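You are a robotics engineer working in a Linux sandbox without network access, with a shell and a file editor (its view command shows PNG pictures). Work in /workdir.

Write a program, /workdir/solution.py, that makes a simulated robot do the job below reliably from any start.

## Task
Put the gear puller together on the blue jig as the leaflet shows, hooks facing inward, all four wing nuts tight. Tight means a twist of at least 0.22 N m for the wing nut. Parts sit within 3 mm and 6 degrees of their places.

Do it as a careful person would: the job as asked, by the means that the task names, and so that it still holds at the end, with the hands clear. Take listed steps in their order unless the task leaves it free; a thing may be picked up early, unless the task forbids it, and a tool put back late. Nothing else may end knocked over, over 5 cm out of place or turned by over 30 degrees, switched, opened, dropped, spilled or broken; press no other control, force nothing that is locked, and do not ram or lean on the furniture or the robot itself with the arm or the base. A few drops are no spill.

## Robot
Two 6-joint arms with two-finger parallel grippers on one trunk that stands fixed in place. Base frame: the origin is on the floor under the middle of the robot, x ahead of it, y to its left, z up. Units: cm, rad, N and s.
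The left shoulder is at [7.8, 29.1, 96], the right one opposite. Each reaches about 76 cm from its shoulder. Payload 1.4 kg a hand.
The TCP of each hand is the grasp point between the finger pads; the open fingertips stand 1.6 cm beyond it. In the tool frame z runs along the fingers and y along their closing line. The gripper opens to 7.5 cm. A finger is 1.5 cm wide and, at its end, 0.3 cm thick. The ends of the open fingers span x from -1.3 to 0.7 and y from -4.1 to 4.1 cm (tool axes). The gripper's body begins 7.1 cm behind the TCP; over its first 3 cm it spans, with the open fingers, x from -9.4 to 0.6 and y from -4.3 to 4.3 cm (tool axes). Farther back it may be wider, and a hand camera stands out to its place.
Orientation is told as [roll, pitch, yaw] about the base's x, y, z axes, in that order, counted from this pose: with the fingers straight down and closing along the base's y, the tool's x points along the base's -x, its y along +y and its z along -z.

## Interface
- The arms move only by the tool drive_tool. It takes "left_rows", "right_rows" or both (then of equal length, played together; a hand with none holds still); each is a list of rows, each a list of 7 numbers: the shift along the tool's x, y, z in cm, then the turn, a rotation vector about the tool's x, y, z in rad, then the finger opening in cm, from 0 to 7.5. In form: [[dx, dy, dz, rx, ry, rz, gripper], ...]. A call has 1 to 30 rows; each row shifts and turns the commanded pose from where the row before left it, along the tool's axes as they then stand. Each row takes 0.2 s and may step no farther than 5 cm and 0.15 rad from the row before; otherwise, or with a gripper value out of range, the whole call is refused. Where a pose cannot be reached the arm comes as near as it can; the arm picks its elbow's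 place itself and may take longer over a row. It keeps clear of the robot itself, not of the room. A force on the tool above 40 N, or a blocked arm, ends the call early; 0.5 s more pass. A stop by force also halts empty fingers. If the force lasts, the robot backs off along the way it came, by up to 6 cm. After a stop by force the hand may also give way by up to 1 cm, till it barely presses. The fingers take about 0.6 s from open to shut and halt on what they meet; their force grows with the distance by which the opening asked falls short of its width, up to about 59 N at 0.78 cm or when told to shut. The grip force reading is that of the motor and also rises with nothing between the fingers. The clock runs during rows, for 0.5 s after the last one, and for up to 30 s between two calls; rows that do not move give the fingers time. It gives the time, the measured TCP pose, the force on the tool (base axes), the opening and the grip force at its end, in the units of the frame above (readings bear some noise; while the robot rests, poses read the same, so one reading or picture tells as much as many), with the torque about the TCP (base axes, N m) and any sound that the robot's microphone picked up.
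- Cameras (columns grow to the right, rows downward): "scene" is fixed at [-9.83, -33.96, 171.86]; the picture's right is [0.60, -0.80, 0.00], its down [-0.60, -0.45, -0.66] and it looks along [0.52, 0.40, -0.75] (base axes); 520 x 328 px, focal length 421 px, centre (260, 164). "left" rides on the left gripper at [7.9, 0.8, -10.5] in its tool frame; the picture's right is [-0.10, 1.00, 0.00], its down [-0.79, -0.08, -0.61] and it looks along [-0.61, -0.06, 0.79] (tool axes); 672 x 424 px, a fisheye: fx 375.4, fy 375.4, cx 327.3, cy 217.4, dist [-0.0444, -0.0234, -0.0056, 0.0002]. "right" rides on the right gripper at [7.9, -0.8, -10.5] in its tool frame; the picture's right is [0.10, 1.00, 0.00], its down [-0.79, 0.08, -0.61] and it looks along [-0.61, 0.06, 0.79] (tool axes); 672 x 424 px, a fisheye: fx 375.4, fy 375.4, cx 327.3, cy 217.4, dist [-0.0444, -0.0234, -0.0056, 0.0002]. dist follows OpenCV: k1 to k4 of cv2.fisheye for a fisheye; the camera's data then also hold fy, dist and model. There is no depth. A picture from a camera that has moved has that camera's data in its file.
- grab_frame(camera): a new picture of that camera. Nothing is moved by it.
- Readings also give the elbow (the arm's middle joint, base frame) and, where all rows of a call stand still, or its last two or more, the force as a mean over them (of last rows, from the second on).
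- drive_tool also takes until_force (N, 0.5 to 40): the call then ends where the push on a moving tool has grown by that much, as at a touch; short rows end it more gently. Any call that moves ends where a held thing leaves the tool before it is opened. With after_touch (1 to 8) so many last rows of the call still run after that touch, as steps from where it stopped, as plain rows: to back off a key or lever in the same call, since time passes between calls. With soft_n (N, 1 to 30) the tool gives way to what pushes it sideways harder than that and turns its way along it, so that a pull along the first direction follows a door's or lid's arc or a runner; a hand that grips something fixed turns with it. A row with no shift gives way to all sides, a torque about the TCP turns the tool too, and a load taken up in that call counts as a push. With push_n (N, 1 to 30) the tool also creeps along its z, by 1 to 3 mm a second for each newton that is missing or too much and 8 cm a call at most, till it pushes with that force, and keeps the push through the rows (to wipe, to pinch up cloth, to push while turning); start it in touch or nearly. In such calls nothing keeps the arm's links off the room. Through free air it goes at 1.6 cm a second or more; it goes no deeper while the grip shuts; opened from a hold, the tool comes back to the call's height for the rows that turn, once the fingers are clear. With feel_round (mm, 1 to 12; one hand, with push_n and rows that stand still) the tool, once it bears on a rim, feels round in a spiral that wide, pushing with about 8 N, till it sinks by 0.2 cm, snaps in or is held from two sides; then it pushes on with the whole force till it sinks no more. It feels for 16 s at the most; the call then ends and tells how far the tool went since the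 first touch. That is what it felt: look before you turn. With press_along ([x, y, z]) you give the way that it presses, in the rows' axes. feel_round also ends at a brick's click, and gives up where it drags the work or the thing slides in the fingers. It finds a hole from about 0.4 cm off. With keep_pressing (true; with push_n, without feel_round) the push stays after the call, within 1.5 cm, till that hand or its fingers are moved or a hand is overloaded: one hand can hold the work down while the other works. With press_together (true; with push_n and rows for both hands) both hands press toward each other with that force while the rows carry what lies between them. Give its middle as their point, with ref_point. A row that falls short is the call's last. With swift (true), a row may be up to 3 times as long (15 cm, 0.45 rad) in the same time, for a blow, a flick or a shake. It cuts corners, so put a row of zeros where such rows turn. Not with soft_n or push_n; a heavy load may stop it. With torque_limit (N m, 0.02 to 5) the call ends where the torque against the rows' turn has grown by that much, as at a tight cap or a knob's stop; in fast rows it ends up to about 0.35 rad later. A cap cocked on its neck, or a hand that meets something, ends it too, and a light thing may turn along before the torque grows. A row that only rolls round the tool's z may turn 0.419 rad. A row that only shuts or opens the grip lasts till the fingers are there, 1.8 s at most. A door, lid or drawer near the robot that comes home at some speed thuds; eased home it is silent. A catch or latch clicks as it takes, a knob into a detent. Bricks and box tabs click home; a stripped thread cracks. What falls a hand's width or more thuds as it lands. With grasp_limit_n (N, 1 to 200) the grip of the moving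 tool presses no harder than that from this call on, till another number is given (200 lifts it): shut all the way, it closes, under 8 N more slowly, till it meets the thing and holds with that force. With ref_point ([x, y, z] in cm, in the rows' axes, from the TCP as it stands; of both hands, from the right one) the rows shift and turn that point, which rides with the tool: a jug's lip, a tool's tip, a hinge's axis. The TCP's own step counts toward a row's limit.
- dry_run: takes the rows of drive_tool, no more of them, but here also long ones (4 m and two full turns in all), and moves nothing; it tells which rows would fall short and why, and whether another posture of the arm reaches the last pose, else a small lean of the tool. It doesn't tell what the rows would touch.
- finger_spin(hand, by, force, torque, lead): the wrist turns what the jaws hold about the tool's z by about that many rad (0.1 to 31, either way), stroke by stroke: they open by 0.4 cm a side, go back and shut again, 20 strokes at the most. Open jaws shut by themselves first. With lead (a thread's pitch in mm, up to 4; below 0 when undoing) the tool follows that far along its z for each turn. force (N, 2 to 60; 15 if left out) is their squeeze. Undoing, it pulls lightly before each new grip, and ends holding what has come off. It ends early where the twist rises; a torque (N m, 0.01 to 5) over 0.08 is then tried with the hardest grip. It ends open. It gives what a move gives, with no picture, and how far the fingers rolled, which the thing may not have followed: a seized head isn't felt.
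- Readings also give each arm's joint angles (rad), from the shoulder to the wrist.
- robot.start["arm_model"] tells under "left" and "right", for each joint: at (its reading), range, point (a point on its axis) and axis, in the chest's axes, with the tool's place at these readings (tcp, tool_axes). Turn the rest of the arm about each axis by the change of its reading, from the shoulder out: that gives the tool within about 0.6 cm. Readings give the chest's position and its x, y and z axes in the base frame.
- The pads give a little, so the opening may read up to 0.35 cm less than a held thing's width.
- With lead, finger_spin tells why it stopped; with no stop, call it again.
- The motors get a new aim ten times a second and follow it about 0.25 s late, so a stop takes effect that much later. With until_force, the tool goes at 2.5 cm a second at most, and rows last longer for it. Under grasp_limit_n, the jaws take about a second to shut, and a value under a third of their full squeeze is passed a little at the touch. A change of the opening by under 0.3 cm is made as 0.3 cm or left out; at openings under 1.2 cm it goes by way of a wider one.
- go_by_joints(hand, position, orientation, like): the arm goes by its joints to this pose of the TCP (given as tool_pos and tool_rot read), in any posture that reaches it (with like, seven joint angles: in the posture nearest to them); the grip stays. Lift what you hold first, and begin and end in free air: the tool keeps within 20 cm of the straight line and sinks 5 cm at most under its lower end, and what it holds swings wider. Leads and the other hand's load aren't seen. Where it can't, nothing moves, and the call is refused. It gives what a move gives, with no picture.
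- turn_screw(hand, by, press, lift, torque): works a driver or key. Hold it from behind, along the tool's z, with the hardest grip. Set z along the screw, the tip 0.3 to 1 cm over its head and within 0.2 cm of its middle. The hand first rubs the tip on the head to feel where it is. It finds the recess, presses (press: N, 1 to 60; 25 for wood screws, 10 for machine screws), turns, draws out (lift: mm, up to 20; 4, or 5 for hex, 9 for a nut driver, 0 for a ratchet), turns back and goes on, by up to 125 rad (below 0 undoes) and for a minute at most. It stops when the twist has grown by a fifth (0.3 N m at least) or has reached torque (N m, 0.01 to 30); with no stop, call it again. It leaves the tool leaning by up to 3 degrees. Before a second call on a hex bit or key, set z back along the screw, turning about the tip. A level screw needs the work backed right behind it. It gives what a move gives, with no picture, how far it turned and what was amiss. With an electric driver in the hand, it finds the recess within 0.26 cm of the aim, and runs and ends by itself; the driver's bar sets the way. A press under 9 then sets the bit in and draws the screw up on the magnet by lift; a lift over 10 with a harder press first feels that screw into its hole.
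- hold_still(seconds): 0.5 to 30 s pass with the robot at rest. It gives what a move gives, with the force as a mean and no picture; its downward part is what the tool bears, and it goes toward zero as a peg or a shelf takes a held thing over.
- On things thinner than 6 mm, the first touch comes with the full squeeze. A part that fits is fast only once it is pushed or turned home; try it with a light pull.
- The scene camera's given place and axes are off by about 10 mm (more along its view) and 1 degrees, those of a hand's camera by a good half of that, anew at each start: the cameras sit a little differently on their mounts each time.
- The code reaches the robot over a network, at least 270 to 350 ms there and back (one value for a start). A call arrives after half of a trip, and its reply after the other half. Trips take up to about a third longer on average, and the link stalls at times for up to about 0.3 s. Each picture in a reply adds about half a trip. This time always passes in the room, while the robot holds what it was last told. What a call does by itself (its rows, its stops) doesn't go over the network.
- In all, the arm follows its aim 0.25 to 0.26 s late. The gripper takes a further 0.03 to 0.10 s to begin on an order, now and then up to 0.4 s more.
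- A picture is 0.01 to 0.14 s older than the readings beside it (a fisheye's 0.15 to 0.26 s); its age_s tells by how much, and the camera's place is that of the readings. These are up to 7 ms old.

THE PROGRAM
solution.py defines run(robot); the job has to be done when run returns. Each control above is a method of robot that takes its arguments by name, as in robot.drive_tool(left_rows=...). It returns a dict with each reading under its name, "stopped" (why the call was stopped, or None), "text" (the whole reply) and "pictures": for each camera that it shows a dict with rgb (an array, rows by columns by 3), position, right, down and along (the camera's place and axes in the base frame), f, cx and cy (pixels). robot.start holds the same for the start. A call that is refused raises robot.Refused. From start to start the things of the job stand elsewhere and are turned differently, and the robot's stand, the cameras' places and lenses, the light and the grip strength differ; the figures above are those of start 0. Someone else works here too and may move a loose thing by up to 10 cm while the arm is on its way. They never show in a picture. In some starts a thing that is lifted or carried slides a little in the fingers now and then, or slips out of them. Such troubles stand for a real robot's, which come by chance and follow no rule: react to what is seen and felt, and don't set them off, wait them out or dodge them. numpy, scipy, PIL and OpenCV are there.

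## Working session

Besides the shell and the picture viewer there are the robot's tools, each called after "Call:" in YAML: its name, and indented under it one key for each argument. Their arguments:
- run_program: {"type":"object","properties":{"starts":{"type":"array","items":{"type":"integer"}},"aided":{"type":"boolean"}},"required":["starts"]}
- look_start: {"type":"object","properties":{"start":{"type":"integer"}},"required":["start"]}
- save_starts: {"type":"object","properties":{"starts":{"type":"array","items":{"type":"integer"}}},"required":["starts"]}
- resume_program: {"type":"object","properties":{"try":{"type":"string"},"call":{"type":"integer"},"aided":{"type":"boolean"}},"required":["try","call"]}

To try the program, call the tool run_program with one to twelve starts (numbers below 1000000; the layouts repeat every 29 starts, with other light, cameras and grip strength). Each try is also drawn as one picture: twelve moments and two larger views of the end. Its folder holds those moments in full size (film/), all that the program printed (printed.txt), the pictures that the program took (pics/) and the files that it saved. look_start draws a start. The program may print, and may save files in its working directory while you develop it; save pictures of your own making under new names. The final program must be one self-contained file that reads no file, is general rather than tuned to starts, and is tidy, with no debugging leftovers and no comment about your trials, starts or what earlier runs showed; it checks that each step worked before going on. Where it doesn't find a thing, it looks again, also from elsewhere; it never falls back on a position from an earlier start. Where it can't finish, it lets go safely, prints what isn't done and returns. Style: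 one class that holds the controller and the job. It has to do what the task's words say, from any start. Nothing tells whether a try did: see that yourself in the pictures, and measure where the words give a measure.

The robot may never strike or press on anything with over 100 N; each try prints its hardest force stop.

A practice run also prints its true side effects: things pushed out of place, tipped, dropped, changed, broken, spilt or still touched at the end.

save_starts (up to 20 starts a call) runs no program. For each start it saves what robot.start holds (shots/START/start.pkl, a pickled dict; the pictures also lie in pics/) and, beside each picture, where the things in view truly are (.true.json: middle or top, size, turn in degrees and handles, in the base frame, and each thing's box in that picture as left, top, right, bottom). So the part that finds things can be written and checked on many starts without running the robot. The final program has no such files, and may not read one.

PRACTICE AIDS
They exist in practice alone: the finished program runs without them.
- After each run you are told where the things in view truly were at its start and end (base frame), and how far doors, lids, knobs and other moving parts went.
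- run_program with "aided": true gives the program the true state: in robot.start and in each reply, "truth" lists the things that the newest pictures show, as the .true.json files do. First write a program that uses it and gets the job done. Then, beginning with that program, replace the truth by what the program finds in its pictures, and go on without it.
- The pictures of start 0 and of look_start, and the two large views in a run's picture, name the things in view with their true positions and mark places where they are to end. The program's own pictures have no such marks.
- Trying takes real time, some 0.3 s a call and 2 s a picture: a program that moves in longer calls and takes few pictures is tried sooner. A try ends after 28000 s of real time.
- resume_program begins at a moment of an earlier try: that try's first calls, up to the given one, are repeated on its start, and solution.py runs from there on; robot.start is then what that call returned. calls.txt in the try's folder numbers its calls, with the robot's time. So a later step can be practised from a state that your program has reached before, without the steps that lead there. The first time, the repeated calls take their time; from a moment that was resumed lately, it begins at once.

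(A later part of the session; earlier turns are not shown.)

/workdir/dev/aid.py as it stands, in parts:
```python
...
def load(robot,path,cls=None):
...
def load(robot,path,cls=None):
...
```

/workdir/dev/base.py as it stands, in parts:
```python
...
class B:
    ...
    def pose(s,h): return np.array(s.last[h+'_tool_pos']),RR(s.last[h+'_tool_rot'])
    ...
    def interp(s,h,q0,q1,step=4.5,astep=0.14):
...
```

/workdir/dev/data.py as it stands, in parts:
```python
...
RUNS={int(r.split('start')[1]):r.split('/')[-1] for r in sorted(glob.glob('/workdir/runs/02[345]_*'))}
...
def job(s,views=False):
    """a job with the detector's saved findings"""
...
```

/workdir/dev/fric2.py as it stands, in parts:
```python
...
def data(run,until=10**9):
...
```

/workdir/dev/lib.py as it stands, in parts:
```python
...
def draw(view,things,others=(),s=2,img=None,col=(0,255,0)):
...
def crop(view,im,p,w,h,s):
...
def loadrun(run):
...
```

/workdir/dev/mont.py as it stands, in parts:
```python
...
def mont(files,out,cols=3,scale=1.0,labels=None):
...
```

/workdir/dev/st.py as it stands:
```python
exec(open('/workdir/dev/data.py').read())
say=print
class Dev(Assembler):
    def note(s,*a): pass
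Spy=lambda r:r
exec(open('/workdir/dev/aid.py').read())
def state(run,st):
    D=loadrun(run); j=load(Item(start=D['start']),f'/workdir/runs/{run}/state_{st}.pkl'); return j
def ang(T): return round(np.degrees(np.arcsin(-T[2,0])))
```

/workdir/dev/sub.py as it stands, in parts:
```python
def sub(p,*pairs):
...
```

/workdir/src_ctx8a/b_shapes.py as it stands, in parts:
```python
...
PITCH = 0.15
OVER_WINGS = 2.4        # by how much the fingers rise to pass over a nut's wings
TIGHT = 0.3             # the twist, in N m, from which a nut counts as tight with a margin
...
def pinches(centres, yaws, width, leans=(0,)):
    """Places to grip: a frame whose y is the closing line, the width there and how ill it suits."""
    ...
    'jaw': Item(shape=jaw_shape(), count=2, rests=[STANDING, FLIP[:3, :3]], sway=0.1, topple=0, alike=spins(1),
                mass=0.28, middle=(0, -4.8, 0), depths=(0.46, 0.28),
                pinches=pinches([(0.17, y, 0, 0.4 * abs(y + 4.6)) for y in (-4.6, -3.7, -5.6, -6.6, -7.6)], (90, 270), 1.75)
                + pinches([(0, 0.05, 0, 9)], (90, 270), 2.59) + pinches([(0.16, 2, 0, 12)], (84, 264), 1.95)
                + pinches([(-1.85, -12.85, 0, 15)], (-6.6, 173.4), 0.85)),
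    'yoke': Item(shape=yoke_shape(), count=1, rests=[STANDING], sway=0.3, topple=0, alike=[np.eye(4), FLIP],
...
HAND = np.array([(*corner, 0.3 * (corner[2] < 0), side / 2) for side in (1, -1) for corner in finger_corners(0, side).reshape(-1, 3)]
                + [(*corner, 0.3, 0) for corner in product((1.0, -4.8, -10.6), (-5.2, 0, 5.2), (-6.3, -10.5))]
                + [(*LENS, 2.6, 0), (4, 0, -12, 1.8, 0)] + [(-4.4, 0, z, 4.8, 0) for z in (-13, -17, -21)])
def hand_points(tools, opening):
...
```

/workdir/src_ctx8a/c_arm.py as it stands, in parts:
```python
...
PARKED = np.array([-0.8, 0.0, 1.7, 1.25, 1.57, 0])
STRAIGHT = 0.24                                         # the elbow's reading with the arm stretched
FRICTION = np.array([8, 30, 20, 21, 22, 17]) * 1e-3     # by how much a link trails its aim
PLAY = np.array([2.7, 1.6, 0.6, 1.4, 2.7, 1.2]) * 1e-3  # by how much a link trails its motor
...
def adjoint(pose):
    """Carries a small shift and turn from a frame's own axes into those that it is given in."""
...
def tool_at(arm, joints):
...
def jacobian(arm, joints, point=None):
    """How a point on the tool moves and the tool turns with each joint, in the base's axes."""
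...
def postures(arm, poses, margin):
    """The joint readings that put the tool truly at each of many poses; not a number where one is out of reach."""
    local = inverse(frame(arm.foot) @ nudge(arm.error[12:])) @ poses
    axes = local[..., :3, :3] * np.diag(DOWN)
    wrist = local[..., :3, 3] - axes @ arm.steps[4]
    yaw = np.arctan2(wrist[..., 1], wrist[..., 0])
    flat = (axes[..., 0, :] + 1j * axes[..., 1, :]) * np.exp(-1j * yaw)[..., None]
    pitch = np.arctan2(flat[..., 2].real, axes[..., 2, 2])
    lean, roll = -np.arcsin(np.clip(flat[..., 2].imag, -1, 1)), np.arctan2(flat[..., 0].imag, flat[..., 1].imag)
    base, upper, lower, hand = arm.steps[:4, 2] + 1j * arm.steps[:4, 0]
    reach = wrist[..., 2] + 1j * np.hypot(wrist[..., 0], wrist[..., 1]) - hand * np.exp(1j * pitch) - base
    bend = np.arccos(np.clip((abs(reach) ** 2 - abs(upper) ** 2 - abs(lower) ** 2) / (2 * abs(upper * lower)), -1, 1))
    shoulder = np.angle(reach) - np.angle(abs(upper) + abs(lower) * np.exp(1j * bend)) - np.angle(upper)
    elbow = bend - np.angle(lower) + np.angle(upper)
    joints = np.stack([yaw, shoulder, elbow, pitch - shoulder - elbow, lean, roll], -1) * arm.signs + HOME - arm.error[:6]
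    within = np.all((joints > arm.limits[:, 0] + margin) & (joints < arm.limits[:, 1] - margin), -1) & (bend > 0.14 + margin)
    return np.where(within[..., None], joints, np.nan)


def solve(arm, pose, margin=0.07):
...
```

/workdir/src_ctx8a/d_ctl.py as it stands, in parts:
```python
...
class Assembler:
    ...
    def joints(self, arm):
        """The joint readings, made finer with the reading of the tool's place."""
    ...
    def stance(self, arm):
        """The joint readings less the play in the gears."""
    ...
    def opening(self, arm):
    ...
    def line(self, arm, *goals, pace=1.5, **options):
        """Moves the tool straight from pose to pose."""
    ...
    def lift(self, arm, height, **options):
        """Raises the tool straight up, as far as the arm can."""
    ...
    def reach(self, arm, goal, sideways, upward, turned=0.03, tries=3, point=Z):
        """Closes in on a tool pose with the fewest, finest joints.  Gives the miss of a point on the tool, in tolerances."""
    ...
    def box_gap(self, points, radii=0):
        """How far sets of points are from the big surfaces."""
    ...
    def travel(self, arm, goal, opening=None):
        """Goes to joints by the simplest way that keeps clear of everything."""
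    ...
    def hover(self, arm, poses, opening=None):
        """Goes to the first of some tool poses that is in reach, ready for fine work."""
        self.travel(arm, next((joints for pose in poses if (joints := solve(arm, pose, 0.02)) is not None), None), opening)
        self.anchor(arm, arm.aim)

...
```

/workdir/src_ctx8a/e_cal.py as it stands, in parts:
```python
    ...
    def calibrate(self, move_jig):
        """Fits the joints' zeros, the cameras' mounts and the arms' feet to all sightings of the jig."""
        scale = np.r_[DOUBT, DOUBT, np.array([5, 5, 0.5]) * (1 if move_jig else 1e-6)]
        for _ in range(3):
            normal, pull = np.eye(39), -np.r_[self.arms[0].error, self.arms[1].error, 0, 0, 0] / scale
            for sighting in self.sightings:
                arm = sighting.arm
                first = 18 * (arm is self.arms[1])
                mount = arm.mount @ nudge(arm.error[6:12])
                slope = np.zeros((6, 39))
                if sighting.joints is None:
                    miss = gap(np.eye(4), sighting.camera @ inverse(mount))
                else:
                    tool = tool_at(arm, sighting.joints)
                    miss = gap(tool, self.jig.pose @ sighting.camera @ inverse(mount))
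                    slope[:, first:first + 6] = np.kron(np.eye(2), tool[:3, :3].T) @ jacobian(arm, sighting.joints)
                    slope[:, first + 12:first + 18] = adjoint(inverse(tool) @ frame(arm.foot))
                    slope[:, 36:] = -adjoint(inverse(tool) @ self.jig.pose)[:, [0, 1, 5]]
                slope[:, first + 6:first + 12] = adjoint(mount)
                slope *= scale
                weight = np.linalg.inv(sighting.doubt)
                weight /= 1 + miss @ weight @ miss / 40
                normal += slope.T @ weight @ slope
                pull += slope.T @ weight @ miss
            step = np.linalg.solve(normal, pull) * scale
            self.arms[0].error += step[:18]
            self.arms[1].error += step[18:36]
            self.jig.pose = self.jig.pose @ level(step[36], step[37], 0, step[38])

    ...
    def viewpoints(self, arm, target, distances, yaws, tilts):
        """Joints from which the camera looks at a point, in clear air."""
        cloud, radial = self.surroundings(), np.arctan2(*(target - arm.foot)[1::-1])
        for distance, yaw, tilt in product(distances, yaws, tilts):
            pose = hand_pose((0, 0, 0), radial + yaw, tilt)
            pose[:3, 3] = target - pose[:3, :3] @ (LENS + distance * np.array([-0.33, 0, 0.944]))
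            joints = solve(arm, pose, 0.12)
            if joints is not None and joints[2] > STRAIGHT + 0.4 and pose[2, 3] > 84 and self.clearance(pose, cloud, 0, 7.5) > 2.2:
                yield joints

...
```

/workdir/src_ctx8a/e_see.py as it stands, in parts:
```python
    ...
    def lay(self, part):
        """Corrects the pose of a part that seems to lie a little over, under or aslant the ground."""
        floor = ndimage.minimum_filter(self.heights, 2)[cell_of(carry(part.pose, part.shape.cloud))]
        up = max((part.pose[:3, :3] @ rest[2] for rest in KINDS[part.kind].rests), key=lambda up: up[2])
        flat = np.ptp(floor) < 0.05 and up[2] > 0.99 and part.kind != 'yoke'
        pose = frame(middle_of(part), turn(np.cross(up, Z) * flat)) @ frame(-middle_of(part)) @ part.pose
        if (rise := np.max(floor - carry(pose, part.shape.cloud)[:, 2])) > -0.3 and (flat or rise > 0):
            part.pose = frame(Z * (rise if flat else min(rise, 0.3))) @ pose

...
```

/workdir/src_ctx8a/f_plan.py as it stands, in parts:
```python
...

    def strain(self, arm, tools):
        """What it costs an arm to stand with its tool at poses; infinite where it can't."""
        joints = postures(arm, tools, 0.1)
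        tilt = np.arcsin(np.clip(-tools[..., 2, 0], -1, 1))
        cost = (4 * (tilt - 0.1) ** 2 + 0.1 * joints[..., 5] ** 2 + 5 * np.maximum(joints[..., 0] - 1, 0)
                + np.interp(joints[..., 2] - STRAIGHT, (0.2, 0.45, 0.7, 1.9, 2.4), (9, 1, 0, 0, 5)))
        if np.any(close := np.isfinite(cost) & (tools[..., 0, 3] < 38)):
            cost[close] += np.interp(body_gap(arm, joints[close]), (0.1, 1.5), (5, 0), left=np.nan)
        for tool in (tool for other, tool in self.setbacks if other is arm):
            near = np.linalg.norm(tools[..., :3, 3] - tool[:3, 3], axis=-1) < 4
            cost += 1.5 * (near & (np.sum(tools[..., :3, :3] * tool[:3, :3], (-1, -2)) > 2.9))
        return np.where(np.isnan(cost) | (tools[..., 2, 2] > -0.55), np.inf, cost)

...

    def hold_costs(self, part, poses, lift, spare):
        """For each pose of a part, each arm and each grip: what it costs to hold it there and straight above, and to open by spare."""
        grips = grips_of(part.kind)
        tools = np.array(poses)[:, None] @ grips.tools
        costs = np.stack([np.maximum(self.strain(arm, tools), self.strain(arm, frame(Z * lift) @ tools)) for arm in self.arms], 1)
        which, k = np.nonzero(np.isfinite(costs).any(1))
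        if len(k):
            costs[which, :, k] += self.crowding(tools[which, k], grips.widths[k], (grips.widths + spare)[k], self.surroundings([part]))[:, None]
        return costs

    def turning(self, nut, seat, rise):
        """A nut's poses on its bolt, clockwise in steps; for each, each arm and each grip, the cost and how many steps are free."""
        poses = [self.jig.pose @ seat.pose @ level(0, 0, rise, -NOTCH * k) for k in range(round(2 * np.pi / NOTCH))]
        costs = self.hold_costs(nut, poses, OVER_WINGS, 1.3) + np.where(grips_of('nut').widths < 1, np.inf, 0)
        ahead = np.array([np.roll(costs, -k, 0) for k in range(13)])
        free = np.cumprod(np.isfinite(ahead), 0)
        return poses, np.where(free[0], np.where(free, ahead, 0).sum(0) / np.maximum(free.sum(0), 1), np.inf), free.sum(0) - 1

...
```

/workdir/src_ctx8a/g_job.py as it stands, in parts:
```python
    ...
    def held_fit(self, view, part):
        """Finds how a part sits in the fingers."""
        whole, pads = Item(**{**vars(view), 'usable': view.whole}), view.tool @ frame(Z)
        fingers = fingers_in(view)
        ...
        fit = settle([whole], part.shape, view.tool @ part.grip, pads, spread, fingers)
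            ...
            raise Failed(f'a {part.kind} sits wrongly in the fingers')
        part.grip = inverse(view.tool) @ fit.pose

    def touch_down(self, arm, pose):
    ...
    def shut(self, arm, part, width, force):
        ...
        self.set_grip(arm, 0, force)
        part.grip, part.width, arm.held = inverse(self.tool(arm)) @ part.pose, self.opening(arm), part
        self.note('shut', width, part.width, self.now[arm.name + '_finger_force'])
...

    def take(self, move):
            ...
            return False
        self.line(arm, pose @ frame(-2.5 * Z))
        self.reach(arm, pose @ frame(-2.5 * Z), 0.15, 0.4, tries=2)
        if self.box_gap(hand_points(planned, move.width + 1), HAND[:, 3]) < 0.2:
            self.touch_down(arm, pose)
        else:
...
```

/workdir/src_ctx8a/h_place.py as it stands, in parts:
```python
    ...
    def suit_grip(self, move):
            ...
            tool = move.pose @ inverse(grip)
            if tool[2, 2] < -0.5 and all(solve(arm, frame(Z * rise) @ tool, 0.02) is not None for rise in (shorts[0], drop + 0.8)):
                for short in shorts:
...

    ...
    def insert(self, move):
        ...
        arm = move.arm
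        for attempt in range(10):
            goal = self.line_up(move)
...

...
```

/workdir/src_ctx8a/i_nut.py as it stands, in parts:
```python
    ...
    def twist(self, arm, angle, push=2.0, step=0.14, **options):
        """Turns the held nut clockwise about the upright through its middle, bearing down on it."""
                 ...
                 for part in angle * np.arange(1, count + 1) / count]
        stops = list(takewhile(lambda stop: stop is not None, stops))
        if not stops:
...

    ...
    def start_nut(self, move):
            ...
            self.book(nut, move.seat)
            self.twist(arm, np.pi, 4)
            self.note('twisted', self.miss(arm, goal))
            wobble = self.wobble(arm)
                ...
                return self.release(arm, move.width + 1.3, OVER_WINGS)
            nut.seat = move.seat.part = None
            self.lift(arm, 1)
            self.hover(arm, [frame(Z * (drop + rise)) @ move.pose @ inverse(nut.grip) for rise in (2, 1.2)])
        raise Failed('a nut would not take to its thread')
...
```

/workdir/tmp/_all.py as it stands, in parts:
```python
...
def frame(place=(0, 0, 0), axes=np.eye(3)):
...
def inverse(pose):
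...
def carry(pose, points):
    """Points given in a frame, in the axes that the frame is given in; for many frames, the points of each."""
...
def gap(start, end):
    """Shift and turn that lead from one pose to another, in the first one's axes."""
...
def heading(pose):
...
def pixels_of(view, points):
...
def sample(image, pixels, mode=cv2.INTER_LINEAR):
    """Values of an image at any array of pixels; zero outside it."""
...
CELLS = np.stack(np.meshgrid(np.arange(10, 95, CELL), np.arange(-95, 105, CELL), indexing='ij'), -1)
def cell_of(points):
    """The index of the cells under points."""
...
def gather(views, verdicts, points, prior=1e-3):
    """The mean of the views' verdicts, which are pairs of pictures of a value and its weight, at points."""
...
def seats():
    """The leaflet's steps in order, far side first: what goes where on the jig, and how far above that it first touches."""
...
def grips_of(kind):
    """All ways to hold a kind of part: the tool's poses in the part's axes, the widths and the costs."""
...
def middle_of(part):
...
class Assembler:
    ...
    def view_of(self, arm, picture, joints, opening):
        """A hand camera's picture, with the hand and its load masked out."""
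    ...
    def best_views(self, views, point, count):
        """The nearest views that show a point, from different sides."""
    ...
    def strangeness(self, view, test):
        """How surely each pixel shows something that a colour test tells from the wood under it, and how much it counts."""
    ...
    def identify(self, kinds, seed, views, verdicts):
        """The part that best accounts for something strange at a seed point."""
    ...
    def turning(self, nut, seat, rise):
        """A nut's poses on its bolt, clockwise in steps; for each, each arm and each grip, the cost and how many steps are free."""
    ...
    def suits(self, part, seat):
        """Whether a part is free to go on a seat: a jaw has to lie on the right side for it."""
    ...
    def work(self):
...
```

```bash
cd /workdir; python3 - <<'E'
exec(open('dev/sub.py').read())
sub('src/c_arm.py',
"""STRAIGHT = 0.24                                         # the elbow's reading with the arm stretched
""","""TAUT = 0.46                                             # the elbow's reading under which a stretched arm no longer follows
""",
""" & (bend > 0.14 + margin)""",""" & (joints[..., 2] > TAUT + margin)""")
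sub('src/e_cal.py',"joints[2] > STRAIGHT + 0.4 and","joints[2] > TAUT + 0.18 and",
"""                slope = np.zeros((6, 39))
                if sighting.joints is None:
                    miss = gap(np.eye(4), sighting.camera @ inverse(mount))
                else:
                    tool = tool_at(arm, sighting.joints)
                    miss = gap(tool, self.jig.pose @ sighting.camera @ inverse(mount))
                    slope[:, first:first + 6] = np.kron(np.eye(2), tool[:3, :3].T) @ jacobian(arm, sighting.joints)
                    slope[:, first + 12:first + 18] = adjoint(inverse(tool) @ frame(arm.foot))
                    slope[:, 36:] = -adjoint(inverse(tool) @ self.jig.pose)[:, [0, 1, 5]]
                slope[:, first + 6:first + 12] = adjoint(mount)
""","""                tool, slope = tool_at(arm, sighting.joints), np.zeros((6, 39))
                miss = gap(tool, self.jig.pose @ sighting.camera @ inverse(mount))
                slope[:, first:first + 6] = np.kron(np.eye(2), tool[:3, :3].T) @ jacobian(arm, sighting.joints)
                slope[:, first + 6:first + 12] = adjoint(mount)
                slope[:, first + 12:first + 18] = adjoint(inverse(tool) @ frame(arm.foot))
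                slope[:, 36:] = -adjoint(inverse(tool) @ self.jig.pose)[:, [0, 1, 5]]
""")
sub('src/f_plan.py',
"""    def strain(self, arm, tools):
        \"\"\"What it costs an arm to stand with its tool at poses; infinite where it can't.\"\"\"""",
"""    def strain(self, arm, tools, bent=0.08):
        \"\"\"What it costs an arm to stand with its tool at poses; infinite where it can't with its elbow so far bent.\"\"\"""",
"np.interp(joints[..., 2] - STRAIGHT, (0.2, 0.45, 0.7, 1.9, 2.4), (9, 1, 0, 0, 5)))",
"np.interp(joints[..., 2] - TAUT, (0.08, 0.2, 0.33, 0.53, 1.7, 2.2), (12, 5, 1, 0, 0, 5)))",
"joints = postures(arm, tools, 0.1)","joints = postures(arm, tools, 0.08)",
"np.isnan(cost) | (tools[..., 2, 2] > -0.55)","np.isnan(cost) | (tools[..., 2, 2] > -0.55) | (joints[..., 2] < TAUT + bent)",
"def hold_costs(self, part, poses, lift, spare):","def hold_costs(self, part, poses, lift, spare, bent=0.08):",
"np.maximum(self.strain(arm, tools), self.strain(arm, frame(Z * lift) @ tools))","np.maximum(self.strain(arm, tools, bent), self.strain(arm, frame(Z * lift) @ tools, bent))",
"self.hold_costs(nut, poses, OVER_WINGS, 1.3)","self.hold_costs(nut, poses, OVER_WINGS, 1.3, 0.22)")
sub('src/b_shapes.py',"OVER_WINGS = 2.4 ","OVER_WINGS = 3.1 ",
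"middle=(0, -4.8, 0), depths=(0.46, 0.28),","middle=(0, -4.8, 0), depths=(0.46, 0.28, 0.15),",
"""                + pinches([(-1.85, -12.85, 0, 15)], (-6.6, 173.4), 0.85)),""",
"""                + pinches([(0.17, -4.6, 0, 7)], (90, 270), 1.94, (11, -11)) + pinches([(-1.85, -12.85, 0, 15)], (-6.6, 173.4), 0.85)),""")
sub('src/d_ctl.py',
"""        \"\"\"Goes to the first of some tool poses that is in reach, ready for fine work.\"\"\"
        self.travel(arm, next((joints for pose in poses if (joints := solve(arm, pose, 0.02)) is not None), None), opening)
""","""        \"\"\"Goes to the first of some tool poses that is well in reach, or else just in reach, ready for fine work.\"\"\"
        found = (solve(arm, pose, margin) for margin, pose in product((0.12, 0.02), poses))
        self.travel(arm, next((joints for joints in found if joints is not None), None), opening)
""")
sub('src/e_see.py',"floor = ndimage.minimum_filter(self.heights, 2)[cell_of(carry(part.pose, part.shape.cloud))]","floor = ndimage.minimum_filter(self.heights, 6)[cell_of(carry(part.pose, part.shape.cloud))]")
sub('src/g_job.py',
"""        self.line(arm, pose @ frame(-2.5 * Z))
        self.reach(arm, pose @ frame(-2.5 * Z), 0.15, 0.4, tries=2)
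        if self.box_gap(hand_points(planned, move.width + 1), HAND[:, 3]) < 0.2:
""","""        before = pose @ frame(-2.5 * Z)
        before = frame(2 * Z) @ pose if solve(arm, before, 0.03) is None else before
        self.line(arm, before)
        self.reach(arm, before, 0.15, 0.4, tries=2)
        if self.box_gap(hand_points(planned, move.width + 1)[HAND[:, 3] == 0]) < 0.2:
""",
"""        part.grip = inverse(view.tool) @ fit.pose
""","""        if fit.match > min(0.6, part.clarity - 0.1):
            part.grip, part.clarity = inverse(view.tool) @ fit.pose, fit.match
""",
"part.grip, part.width, arm.held = inverse(self.tool(arm)) @ part.pose, self.opening(arm), part",
"part.grip, part.width, part.clarity, arm.held = inverse(self.tool(arm)) @ part.pose, self.opening(arm), 0, part")
sub('src/h_place.py',"for attempt in range(10):","for attempt in range(7):",
"all(solve(arm, frame(Z * rise) @ tool, 0.02) is not None for rise in (shorts[0], drop + 0.8))","all(solve(arm, frame(Z * rise) @ tool, 0.04) is not None for rise in (shorts[0], drop + 0.8))")
sub('src/i_nut.py',
"stops = list(takewhile(lambda stop: stop is not None, stops))","stops = list(takewhile(lambda stop: stop is not None and stop[2] > min(TAUT + 0.22, stance[2] - 0.03), stops))",
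"""            self.twist(arm, np.pi, 4)
""","""            self.twist(arm, np.pi, 4)
""",
"""            nut.seat = move.seat.part = None
            self.lift(arm, 1)
""","""            self.twist(arm, -np.pi - 0.5, 0)
            nut.seat = move.seat.part = None
            self.lift(arm, 1)
""")
E
grep -n STRAIGHT src/* dev/*.py | cut -c1-100; sed -i 's/STRAIGHT/0.24/' dev/far.py dev/farjaw.py
(FULL=1 python3 dev/plansim.py 8 10 13 15 3 > tmp/p1.txt &  FULL=1 python3 dev/plansim.py 25 9 27 18 4 > tmp/p2.txt; wait); cat tmp/p1.txt tmp/p2.txt
```

```text
dev/far.py:9:            t=round(np.degrees(np.arcsin(-T[gi,k,2,0]))); b=min(q[gi,k,2],q0[gi,k,2])+a
dev/farjaw.py:11:                b=min(q[2],q0[2])+a.error[2]-STRAIGHT
{'bolt': 2244, 'link': 252, 'washer': 1512, 'nut': 604, 'jaw': 2084, 'yoke': 2764} 1.8993210792541504
8 [56. 15.] 36s y~L20(6) bL35 bL25 b~R30 bL5 b~R-38^(9) bR40 l~R35(8) lL40 lR45 yL15/8 j~L50(35) jL45(18) jL5 l~R35(9) lL35 lR45(5) wL35 wL35 wL45(6) wR40 nL45(6) nL30 n~R10 nL10 nL45
10 [ 52. -11.] 26s bR30 bR25 bR5 bR45 l~R15(9) lL45 lR10 y~L15(5) yR-0 j~L10(14) jR15/-11(11) jR40 l~R20(9) lL45 lR25 wR30 wR25 wR10 wR5 nR35 nR30 nR15T nR30T
13 [41.  1.] 44s y~R20(6) n~R35(7) bR20 bR20 bR10 b~R53^(11) bR35 l~R10(6) lL10 lR5 yR20 jL25 jL15 l~R10(6) lL10 lR10 wR20 wR25 wR10 wR-5 nR30 nL-0 n~R0T^(18) n~R48T^(14) nR35T nR-40(13)
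15 [ 43. -20.] 49s j~R-0 bR-15 bR-5 bR-15 bR55(7) lR5 lR5 yL40 jR5 jR15 lR15 lR20 wR5 wR5 wR5 wR5 nR5 nR5 nR10 FAIL[nut-8]
3 [48.  8.] 18s bL20 bR40 bR-25 bR45 l~R20(5) lL15 lR25 yL20 jL-25 jL15 l~R20(6) lL15 lR25 wL35 wR40 wR30 wR15 nL30 nL35 nR35 n~R-33T^(14) nR15
{'bolt': 2244, 'link': 252, 'washer': 1512, 'nut': 604, 'jaw': 2084, 'yoke': 2764} 1.8982062339782715
25 [52. -9.] 29s j~L39/11(28) bR30 bR30 bR15 b~R35T^(16) b~R-38^(10) bR5 l~R25(9) lL45 lR20 y~L18/-24(12) yL24/16 jR25/-11(12) jL40 l~R20(10) lL45 lR30 wR30 wR30 wR15 wR5 nR35(5) nR35 nR15 nR5
9 [51. -5.] 23s y~R37/-32(12) bR30 bR30 bR30 bR5 l~R15(7) lL35 lR15 yR25 j~L5(13) jR45(9) jL25 l~R15(8) lL35 lR20 wR30 wR30 wR15 wR5 nR40 nL35 nL25 nR5
27 [48. 16.] 27s bL15 bL30 bL-0 bL20 l~R20(5) lL10 lR35 yL35 jL-10 jL5 l~R20(6) lL10 lR35 wL20 wL30 wL40 wR30 nL20 nL20 n~R5 nL5 n~R-33T^(14) n~R-5 nL5
18 [46. 26.] 27s n~L5 bL10 bL-10 bL20 bR45 lL25 lL35 yL5/8 j~L35(6) jL5 jL5 lL45 l~R20(6) lL-10 wL10 wL5 wL15 wL25 nL10 nL5 n~R5 nL5 n~R-0 nL15
4 [47. 26.] 63s j~L15(5) bL-5 b~R35 bL-0 b~R50(7) bL-0 b~R-36^(11) bL35 lL25 lL35 y~L8/40(10) yL-5 jL-5 jL5 lL45 l~R15(6) lL20 wL15 wL5 wL15 wL25 nL15 nL5 nL10 n~R-0 nL15
```

```bash
cd /workdir; cat > tmp/t3.py <<'E'
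exec(open('/workdir/dev/st.py').read())
j=job(15); print([(p.kind,p.pose[:3,3].round(1),round(p.pose[2,2],2)) for p in j.parts if p.kind=='nut'])
for s in (8,25,9,10,13,3):
    j=job(s)
    for seat in j.seats[:15]:
        p=next(p for p in j.parts if j.suits(p,seat)); p.seat=seat; p.pose=j.jig.pose@seat.pose
    nuts=[p for p in j.parts if p.kind=='nut']; out=[]
    for seat in j.seats[15:]:
        nut=nuts.pop() if nuts else nut; nut.seat=seat
        poses,costs,free=j.turning(nut,seat,0.05); g=grips_of('nut'); worth=free-0.8*(costs+g.costs)
        side=np.argmax(np.maximum(worth.max(2),-20).mean(0)); k=worth[:,side].argmax(1); n=np.arange(24)
        print(s,'lr'[side],'free',free[n,side,k][:12],'cost',costs[n,side,k][:12].round(0),'tilt',[ang(poses[i]@g.tools[k[i]]) for i in range(12)],'w',g.widths[k][:12].round(0))
        nut.pose=j.jig.pose@seat.pose
E
python3 tmp/t3.py
```

```text
[('nut', array([ 32.4, -71.8,  74. ]), np.float64(1.0)), ('nut', array([ 39. , -35.8,  73.9]), np.float64(1.0)), ('nut', array([ 29.9, -16.2,  73.9]), np.float64(1.0))]
8 l free [5 4 3 2 6 5 4 3 7 6 6 6] cost [3. 3. 4. 4. 2. 2. 2. 2. 4. 4. 3. 3.] tilt [40, 40, 40, 40, 45, 45, 45, 45, 50, 45, 45, 45] w [2. 2. 2. 2. 4. 4. 4. 4. 2. 2. 2. 2.]
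8 l free [6 5 9 8 7 6 5 8 9 8 8 7] cost [2. 2. 3. 2. 2. 2. 2. 3. 4. 3. 2. 2.] tilt [35, 35, 50, 40, 40, 40, 40, 40, 45, 40, 35, 35] w [2. 2. 4. 4. 4. 4. 4. 2. 2. 2. 2. 2.]
8 l free [12 12 12 12 12 12 12 12 12 12 11 12] cost [0. 0. 0. 1. 1. 1. 1. 1. 1. 1. 1. 0.] tilt [10, 10, 10, 20, 10, 10, 10, 10, 10, 10, 10, 10] w [4. 4. 4. 2. 2. 2. 2. 2. 2. 2. 2. 4.]
8 l free [12 12 12 11 12 12 12 12 12 12 12 11] cost [0. 0. 0. 0. 1. 1. 1. 1. 1. 1. 1. 1.] tilt [5, 5, 5, 5, 5, 5, 5, 5, 5, 5, 5, 5] w [4. 4. 4. 4. 2. 2. 2. 2. 2. 2. 2. 2.]
25 r free [3 7 6 5 4 3 7 7 6 6 5 4] cost [3. 2. 2. 2. 2. 2. 3. 3. 2. 2. 2. 2.] tilt [35, 45, 40, 40, 40, 40, 45, 40, 40, 35, 35, 35] w [2. 4. 4. 4. 4. 4. 2. 2. 2. 2. 2. 2.]
25 r free [8 7 6 5 4 8 8 7 7 6 5 4] cost [2. 2. 2. 2. 2. 3. 3. 3. 2. 2. 2. 2.] tilt [45, 40, 40, 40, 40, 45, 45, 40, 35, 35, 35, 35] w [4. 4. 4. 4. 4. 2. 2. 2. 2. 2. 2. 2.]
25 r free [11 12 12 12 12 12 12 12 11 12 12 12] cost [1. 2. 1. 1. 1. 1. 1. 1. 1. 1. 1. 1.] tilt [10, 10, 15, 15, 15, 15, 15, 20, 20, 15, 15, 10] w [4. 2. 2. 2. 2. 2. 2. 2. 2. 4. 4. 4.]
25 r free [12 12 12 12 12 12 12 12 11 12 12 12] cost [0. 0. 0. 0. 0. 0. 0. 0. 0. 0. 0. 0.] tilt [0, 0, 0, 0, 0, 0, 0, 0, 0, 5, 5, 5] w [4. 2. 2. 2. 2. 2. 2. 2. 2. 4. 4. 4.]
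9 r free [5 7 6 5 4 8 7 7 7 6 5 4] cost [3. 2. 2. 2. 2. 4. 3. 3. 3. 2. 2. 3.] tilt [55, 45, 45, 45, 45, 45, 45, 40, 40, 40, 40, 40] w [4. 4. 4. 4. 4. 2. 2. 2. 2. 2. 2. 2.]
9 l free [7 6 5 4 8 7 6 5 4 8 8 7] cost [2. 2. 2. 3. 2. 2. 2. 2. 2. 3. 3. 3.] tilt [35, 35, 35, 35, 45, 40, 40, 40, 40, 45, 45, 40] w [2. 2. 2. 2. 4. 4. 4. 4. 4. 2. 2. 2.]
9 l free [12 12 12 12 12 11 12 12 12 12 12 12] cost [1. 1. 1. 1. 1. 1. 1. 2. 1. 1. 2. 2.] tilt [15, 10, 15, 15, 10, 10, 15, 10, 15, 15, 10, 10] w [2. 4. 4. 4. 4. 4. 2. 2. 2. 2. 2. 2.]
9 r free [12 12 12 12 12 12 12 11 12 12 12 12] cost [1. 0. 0. 0. 0. 0. 0. 0. 0. 0. 0. 0.] tilt [20, 0, 0, 0, 0, 0, 0, 0, 5, 5, 5, 5] w [2. 2. 2. 2. 2. 2. 2. 2. 4. 4. 4. 4.]
10 r free [4 8 6 5 4 6 7 7 8 7 6 5] cost [3. 3. 1. 1. 1. 3. 2. 2. 3. 3. 3. 2.] tilt [45, 50, 35, 35, 35, 30, 35, 40, 45, 40, 40, 30] w [2. 4. 4. 4. 4. 2. 2. 2. 2. 2. 2. 2.]
10 r free [8 7 6 5 7 8 8 9 8 6 6 5] cost [2. 1. 1. 1. 2. 3. 3. 4. 3. 3. 2. 2.] tilt [40, 35, 35, 35, 30, 40, 40, 45, 45, 30, 30, 30] w [4. 4. 4. 4. 2. 2. 2. 2. 2. 2. 2. 2.]
10 r free [12 12 12 12 12 12 12 11 10 12 12 12] cost [1. 1. 1. 1. 1. 1. 1. 1. 1. 0. 0. 0.] tilt [20, 10, 10, 10, 10, 10, 10, 10, 10, 15, 15, 15] w [2. 2. 2. 2. 2. 2. 2. 2. 2. 4. 4. 4.]
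10 r free [12 12 12 12 12 12 12 12 11 12 12 12] cost [0. 0. 0. 0. 0. 0. 0. 0. 0. 0. 0. 0.] tilt [0, 0, 0, 0, 0, 0, 0, 0, 0, 5, 5, 5] w [4. 2. 2. 2. 2. 2. 2. 2. 2. 4. 4. 4.]
13 l free [10  9  8  7  9  8  7 10 10 10  9 10] cost [2. 2. 2. 2. 1. 1. 1. 2. 2. 2. 1. 2.] tilt [25, 25, 25, 25, 25, 25, 25, 30, 30, 35, 25, 30] w [2. 2. 2. 2. 4. 4. 4. 2. 2. 2. 2. 2.]
13 l free [11 12 12 12 12 12 12 12 12 12 12 12] cost [1. 0. 0. 0. 0. 1. 1. 1. 1. 1. 1. 1.] tilt [5, 5, 5, 5, 0, 0, 5, 5, 5, 5, 0, 5] w [2. 4. 4. 4. 4. 2. 2. 2. 2. 2. 2. 2.]
13 l free [12 12 12 12 12 12 12 12 12 12 12 12] cost [1. 0. 0. 0. 0. 2. 0. 0. 0. 0. 0. 0.] tilt [-10, 5, 5, 5, 5, -15, 0, 0, 0, 0, 0, 0] w [2. 4. 4. 4. 4. 2. 2. 2. 2. 2. 2. 2.]
13 l free [12 11 12 12 12 12 12 12 12 12 12 12] cost [0. 0. 0. 0. 0. 0. 0. 0. 0. 0. 0. 0.] tilt [0, 0, 5, 5, 5, 0, 0, 0, 0, 0, 0, 0] w [2. 2. 4. 4. 4. 4. 2. 2. 2. 2. 2. 2.]
3 l free [7 7 6 9 8 7 6 8 9 9 8 8] cost [2. 2. 2. 2. 1. 1. 1. 2. 2. 3. 2. 2.] tilt [30, 25, 25, 45, 30, 30, 30, 30, 35, 40, 30, 30] w [2. 2. 2. 4. 4. 4. 4. 2. 2. 2. 2. 2.]
3 l free [12 12 12 12 12 12 12 12 12 12 12 11] cost [0. 0. 0. 0. 1. 1. 1. 1. 1. 1. 1. 1.] tilt [10, 10, 10, 10, 20, 10, 10, 10, 10, 10, 10, 10] w [4. 4. 4. 4. 2. 2. 2. 2. 2. 2. 2. 2.]
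3 l free [12 12 12 12 12 12 12 12 12 12 12 12] cost [0. 0. 0. 0. 0. 0. 0. 0. 0. 0. 0. 0.] tilt [0, 5, 5, 5, -10, 0, 0, 0, 0, 0, 0, 0] w [4. 4. 4. 4. 4. 2. 2. 2. 2. 2. 2. 2.]
3 l free [12 12 12 12 12 12 12 12 12 12 12 12] cost [1. 0. 0. 0. 0. 1. 0. 0. 0. 0. 0. 0.] tilt [-10, 5, 5, 5, 5, 20, 0, 0, 0, 0, 0, 0] w [2. 4. 4. 4. 4. 2. 2. 2. 2. 2. 2. 2.]
```

```bash
cd /workdir; grep -E 'identify' runs/032_start44/log.txt | head -30 | cut -c1-200; python3 - <<'E'
exec(open('/workdir/dev/st.py').read())
run='032_start44'; D=loadrun(run); j=state(run,'s0'); A={a.name:a for a in j.arms}
V=[]
for e in D['pics']:
    if e['n']<194 and e['n']>50:
        p=dict(e['pic']);p['rgb']=rgb(e); V.append(j.view_of(A[e['h']],p,e['q'],e['op']))
G=np.stack(np.meshgrid(np.arange(90,12,-0.12),np.arange(60,-95,-0.12),indexing='ij'),-1); P=np.dstack([G,np.full(G.shape[:2],74.6)])
best=np.full(G.shape[:2],1e9); im=np.zeros(G.shape[:2]+(3,),np.uint8)
for v in V:
    px=pixels_of(v,P); u=sample(v.usable,px,cv2.INTER_NEAREST)>0; d=np.linalg.norm(P-v.pose[:3,3],axis=-1); k=u&(d<best); best[k]=d[k]; im[k]=sample(v.rgb,px)[k]
im=im[:,:,::-1].copy()
for p in j.parts:
    m=middle_of(p); cv2.circle(im,(int((60-m[1])/0.12),int((90-m[0])/0.12)),20,(0,255,0),1)
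cv2.imwrite('/workdir/tmp/a.png',im)
E
```

```text
98 identify [58.4 15.4] ['yoke* t1 m0.75 r3.21', 'yoke* t1 m0.75 r3.22']
98 identify [36.  -8.2] ['jaw* t6 m0.85 r3.07', 'jaw* t6 m0.85 r3.10']
98 identify [ 38.8 -35.4] []
98 identify [ 26.  -61.4] []
98 identify [29.2 19.8] ['jaw t179 m0.69 r2.47', 'jaw t179 m0.69 r2.47']
98 identify [ 30.4 -61.8] []
98 identify [ 30.  -16.6] ['jaw t179 m0.37 r1.03', 'jaw t178 m0.39 r1.13']
98 identify [ 26.  -54.6] ['jaw* t13 m0.22 r0.15', 'jaw* t13 m0.24 r0.08']
98 identify [ 40.  -61.4] []
98 identify [ 37.2 -61. ] []
98 identify [ 32.4 -72.2] []
98 identify [ 20.8 -51.4] []
98 identify [ 36.8 -41. ] []
98 identify [ 64.8 -49.8] []
98 identify [54.8  5. ] []
98 identify [ 25.6 -29.8] []
98 identify [ 26.8 -20.6] []
98 identify [ 36.4 -51. ] []
98 identify [ 31.2 -41. ] []
98 identify [ 40.4 -41.4] []
98 identify [47.6  4.6] []
98 identify [ 20.8 -77.4] []
98 identify [ 44.  -57.8] []
98 identify [ 38.8 -35. ] ['bolt* t26 m0.56 r0.50', 'bolt* t26 m0.56 r0.51', 'nut t0 m0.59 r0.85', 'nut t0 m0.59 r0.85']
98 identify [ 64.4 -49.8] ['bolt t0 m0.66 r0.99', 'bolt t0 m0.66 r0.99', 'nut t0 m0.40 r0.34', 'nut t0 m0.46 r0.42']
98 identify [ 26.4 -62.6] ['bolt t96 m0.28 r0.24', 'bolt t96 m0.40 r0.34', 'nut t122 m0.19 r0.14', 'nut t122 m0.30 r0.23']
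98 identify [ 30.  -16.6] ['bolt* t29 m0.52 r0.44', 'bolt* t29 m0.53 r0.45', 'nut t0 m0.69 r0.95', 'nut t0 m0.68 r0.93']
98 identify [ 32.8 -72.2] ['bolt t96 m0.37 r0.31', 'bolt t96 m0.40 r0.35', 'nut t0 m0.44 r0.42', 'nut t0 m0.71 r0.90']
98 identify [ 20.4 -51. ] ['bolt t0 m0.67 r0.79', 'bolt t0 m0.67 r0.80', 'nut t0 m0.41 r0.36', 'nut t0 m0.44 r0.40']
98 identify [ 30.8 -62.6] []
```

View /workdir/tmp/a.png

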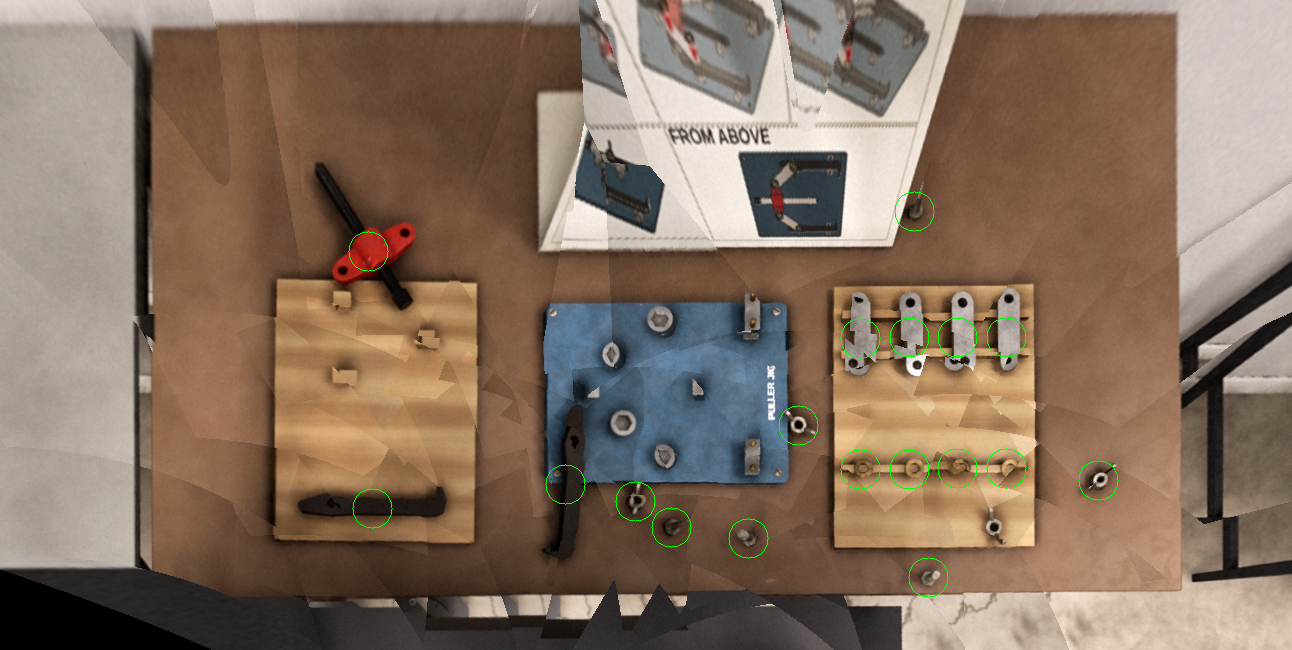

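```bash
cd /workdir; grep -E 'identify' runs/032_start44/log.txt | awk '$1<200' | grep -E '\[ ?2[4-9]\.[0-9 ]* *-(5[7-9]|6[0-3])' | cut -c1-200; cat > tmp/t4.py <<'E'
exec(open('/workdir/dev/st.py').read())
run='032_start44'; D=loadrun(run); j=state(run,'s0'); A={a.name:a for a in j.arms}
V=[]
for e in D['pics']:
    if e['n']<=98:
        p=dict(e['pic']);p['rgb']=rgb(e); V.append(j.view_of(A[e['h']],p,e['q'],e['op']))
print(j.fixtures[1].pose[:3,3],heading(j.fixtures[1].pose))
P=np.array([26.7,-59.3,75.5]); near=j.best_views(V,P,4); ims=[]
for v in near:
    ver=j.strangeness(v,tint); v.raw=v.rgb
    ims.append(crop(v,draw(v,[(j.fixtures[1].shape,j.fixtures[1].pose)],s=2),P,170,140,2))
    ims.append(crop(v,cv2.resize(np.uint8(np.dstack([ver[...,0]*ver[...,1],ver[...,0]*ver[...,1],ver[...,1]*0.3+ver[...,0]*0.7])*255),None,fx=2,fy=2),P,170,140,2))
mont(ims,'/workdir/tmp/a.png',4,1,['']*8)
ver=[j.strangeness(v,tint) for v in V]
plan = np.max([gather(V, ver, np.dstack([CELLS, j.heights + rise]), 0.15) for rise in (0.4, 1.2)], 0); plan=cv2.GaussianBlur(plan,(0,0),0.6**.5)
c=cell_of(P); print((plan[c[0]-6:c[0]+7,c[1]-10:c[1]+7]*100).astype(int))
j.note=print; print(j.identify(['nut'],P[:2],V,ver).merit)
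E
python3 tmp/t4.py
```

```text
98 identify [ 26.  -61.4] []
98 identify [ 26.4 -62.6] ['bolt t96 m0.28 r0.24', 'bolt t96 m0.40 r0.34', 'nut t122 m0.19 r0.14', 'nut t122 m0.30 r0.23']
142 identify [ 26.4 -62.2] ['nut t122 m0.20 r0.15', 'nut t122 m0.24 r0.18']
142 identify [ 26.4 -59.8] ['nut t122 m0.20 r0.15', 'nut t122 m0.24 r0.19']
194 identify [ 26.4 -62.2] []
194 identify [ 26.4 -59.8] []
[ 40.005 -52.027  74.83 ] 0.0028910735821577964
[[38 48 52 52 55 54 50 50 43 27 20 18 14 12 14 20 28]
 [58 71 75 75 75 71 66 62 53 34 21 17 14 14 17 28 40]
 [64 77 80 79 76 72 69 67 61 47 35 32 31 27 23 29 43]
 [64 77 81 80 77 73 70 74 76 74 71 68 68 60 39 32 43]
 [66 80 85 86 85 80 76 80 87 89 86 78 80 77 52 38 45]
 [68 82 88 90 89 85 78 78 85 91 88 78 79 77 54 39 46]
 [64 77 81 83 83 81 75 72 77 86 88 85 80 67 43 29 37]
 [54 61 63 65 66 65 60 59 64 74 79 76 60 38 22 16 22]
 [43 46 45 46 46 44 40 39 43 50 56 52 32 15  9  8 12]
 [38 42 41 39 36 34 30 29 30 33 37 32 18 10  7  7  8]
 [37 42 43 41 37 33 30 29 31 33 35 32 24 19 15 12 11]
 [37 44 46 47 44 38 33 33 36 36 37 36 34 30 27 25 22]
 [39 48 52 55 54 48 40 38 38 36 36 35 35 35 38 41 42]]
identify [ 26.7 -59.3] ['nut t122 m0.23 r0.17', 'nut t122 m0.30 r0.23']
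0.30243162490731285
```

View /workdir/tmp/a.png

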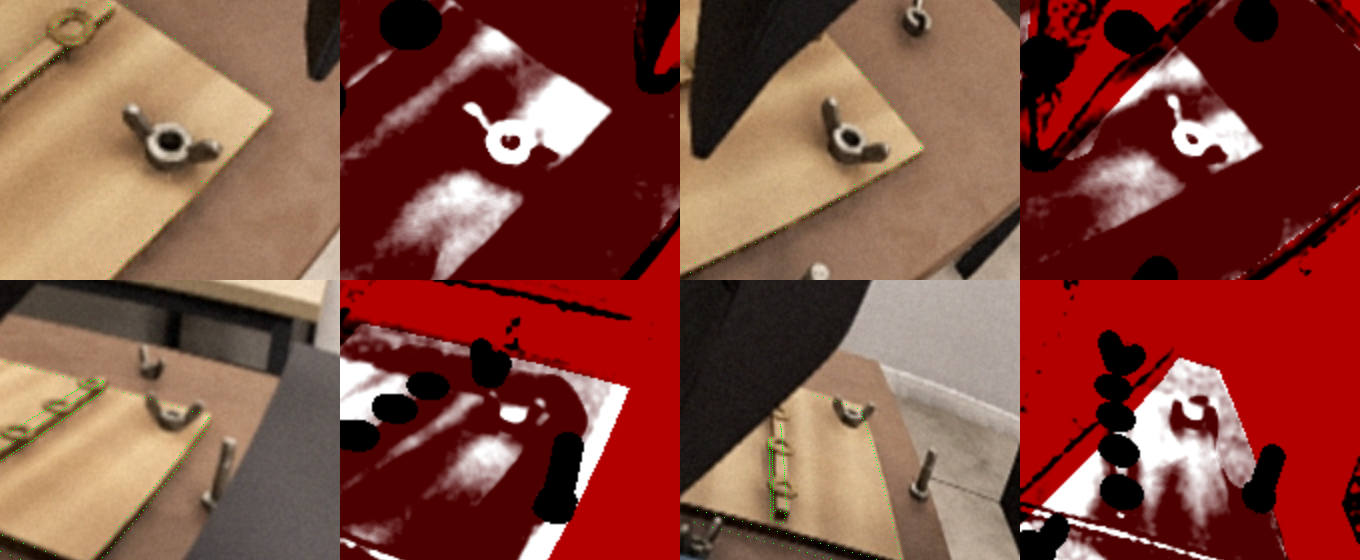

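```bash
cd /workdir; cat dev/det.py; python3 - <<'E'
exec(open('/workdir/dev/data.py').read())
print(RUNS)
for s in range(29):
    try: d=pickle.load(open(f'/workdir/tmp/det{s}.pkl','rb')); print(s,len(d['parts']),end=' | ')
    except Exception as e: print(s,'none',end=' | ')
E
ls -d runs/03[012]*
```

```text
exec(open('/workdir/dev/data.py').read())
def mosaic(j,V,sc=0.125):
    c=j.jig.pose[:3,3]
    xs,ys=np.arange(c[0]+32,c[0]-28,-sc),np.arange(c[1]+56,c[1]-62,-sc)
    cells=np.stack(np.meshgrid(xs,ys,[75.0],indexing='ij'),-1)[:,:,0]
    im=np.zeros(cells.shape,np.uint8); best=np.full(cells.shape[:2],1e9)
    for v in V:
        at=pixels_of(v,cells); d=np.linalg.norm(cells-v.pose[:3,3],axis=-1)+1e9*(sample(v.usable,at,cv2.INTER_NEAREST)==0)
        d=np.linalg.norm((cells-v.pose[:3,3])[...,:2],axis=-1)+d*0.3
        m=d<best; im[m]=(255*(sample(v.raw,at)[m]/255)**0.75)[:,::-1]; best[m]=d[m]
    px=lambda p:np.round(np.c_[(ys[0]-p[:,1])/sc,(xs[0]-p[:,0])/sc]).astype(int)
    for t in j.fixtures+j.parts:
        col={'bolt':(0,255,0),'nut':(255,0,255),'jaw':(0,255,255),'yoke':(255,255,0)}.get(t.kind,(255,255,255))
        for pr in t.shape.prisms[:1 if t in j.fixtures else 9]:
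            cv2.polylines(im,[cv2.convexHull(px(carry(t.pose,pr.corners)).astype(np.int32))],True,col,1)
    b,h=j.boxes[-4]; cv2.polylines(im,[px(carry(b,[(-h[0],-h[1],-13),(-h[0],h[1],-13)])).astype(np.int32)],False,(0,0,255),1)
    return im
NAMES={'link bolt':'bolt','wing nut':'nut','puller link':'link','brass washer':'washer','puller jaw':'jaw','puller yoke':'yoke'}
def run(s,verbose=False):
    j,V,T=survey(s); t=time.time(); notes=[]
    j.note=lambda *a:notes.append(' '.join(map(str,a)))
    for v in V[4:20]:
        f=j.jig_fit(v,0.3)
        if f: j.sightings.append(Item(arm=v.arm,joints=v.joints,camera=inverse(f.pose)@v.pose,doubt=f.doubt+np.diag(np.repeat([0.06,0.002],3)**2)))
    j.sharpen(V); j.chart(V); t1=time.time(); j.find_parts(V); t2=time.time()
    out=f'{s}: t {t1-t:.0f}+{t2-t1:.0f} n{len(j.sightings)} '+notes[0]+' missing '+str({k:j.missing(k) for k in KINDS if j.missing(k)})
    for tr in T:
        k=NAMES.get(tr['name'])
        if k:
            ds=[(np.linalg.norm((carry(p.pose,(p.shape.cloud.min(0)+p.shape.cloud.max(0))/2)-tr['centre'])*(1,1,3)),p) for p in j.parts if p.kind==k]
            d,p=min(ds,key=lambda x:x[0],default=(99,None))
            tilt=p and np.degrees(np.arccos(p.pose[2,2]))
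            if d>4.5 or abs(tilt-tr['tilt'])>8: out+=f"\n   ?? {k} {tr['centre']} t{tr['tilt']} d={d:.1f} tilt={tilt}"
    out+='\n   '+' '.join(f"{k}:"+','.join('%.2f'%p.merit for p in j.parts if p.kind==k) for k in KINDS)
    print(out,flush=True)
    if verbose: print('\n'.join(n for n in notes if n.startswith('ident')))
    cv2.imwrite(f'/workdir/tmp/det{s}.png',mosaic(j,V))
    pickle.dump(dict(errors=[a.error for a in j.arms],fixtures=[f.pose for f in j.fixtures],parts=[(p.kind,p.pose,p.sway) for p in j.parts],boxes=j.boxes,top=j.top,heights=j.heights),open(f'/workdir/tmp/det{s}.pkl','wb'))
    return j,V
if __name__=='__main__':
    cv2.setNumThreads(1)
    for s in sys.argv[1:]: run(int(s),len(sys.argv)<4)
{13: '023_start13', 19: '023_start19', 8: '023_start8', 0: '024_start0', 1: '024_start1', 10: '024_start10', 11: '024_start11', 12: '024_start12', 2: '024_start2', 3: '024_start3', 4: '024_start4', 5: '024_start5', 6: '024_start6', 7: '024_start7', 9: '024_start9', 14: '025_start14', 15: '025_start15', 16: '025_start16', 17: '025_start17', 18: '025_start18', 20: '025_start20', 21: '025_start21', 23: '025_start23', 25: '025_start25', 26: '025_start26', 27: '025_start27', 28: '025_start28'}
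0 19 | 1 19 | 2 19 | 3 19 | 4 19 | 5 19 | 6 19 | 7 19 | 8 19 | 9 19 | 10 19 | 11 19 | 12 19 | 13 19 | 14 19 | 15 18 | 16 19 | 17 19 | 18 19 | 19 19 | 20 19 | 21 19 | 22 none | 23 19 | 24 none | 25 19 | 26 19 | 27 19 | 28 19 | runs/030_start29
runs/030_start42
runs/030_start48
runs/030_start51
runs/030_start53
runs/031_start29
runs/031_start42
runs/031_start48
runs/031_start51
runs/031_start53
runs/032_start29
runs/032_start32
runs/032_start33
runs/032_start37
runs/032_start39
runs/032_start42
runs/032_start44
runs/032_start48
runs/032_start51
runs/032_start53
runs/032_start54
```

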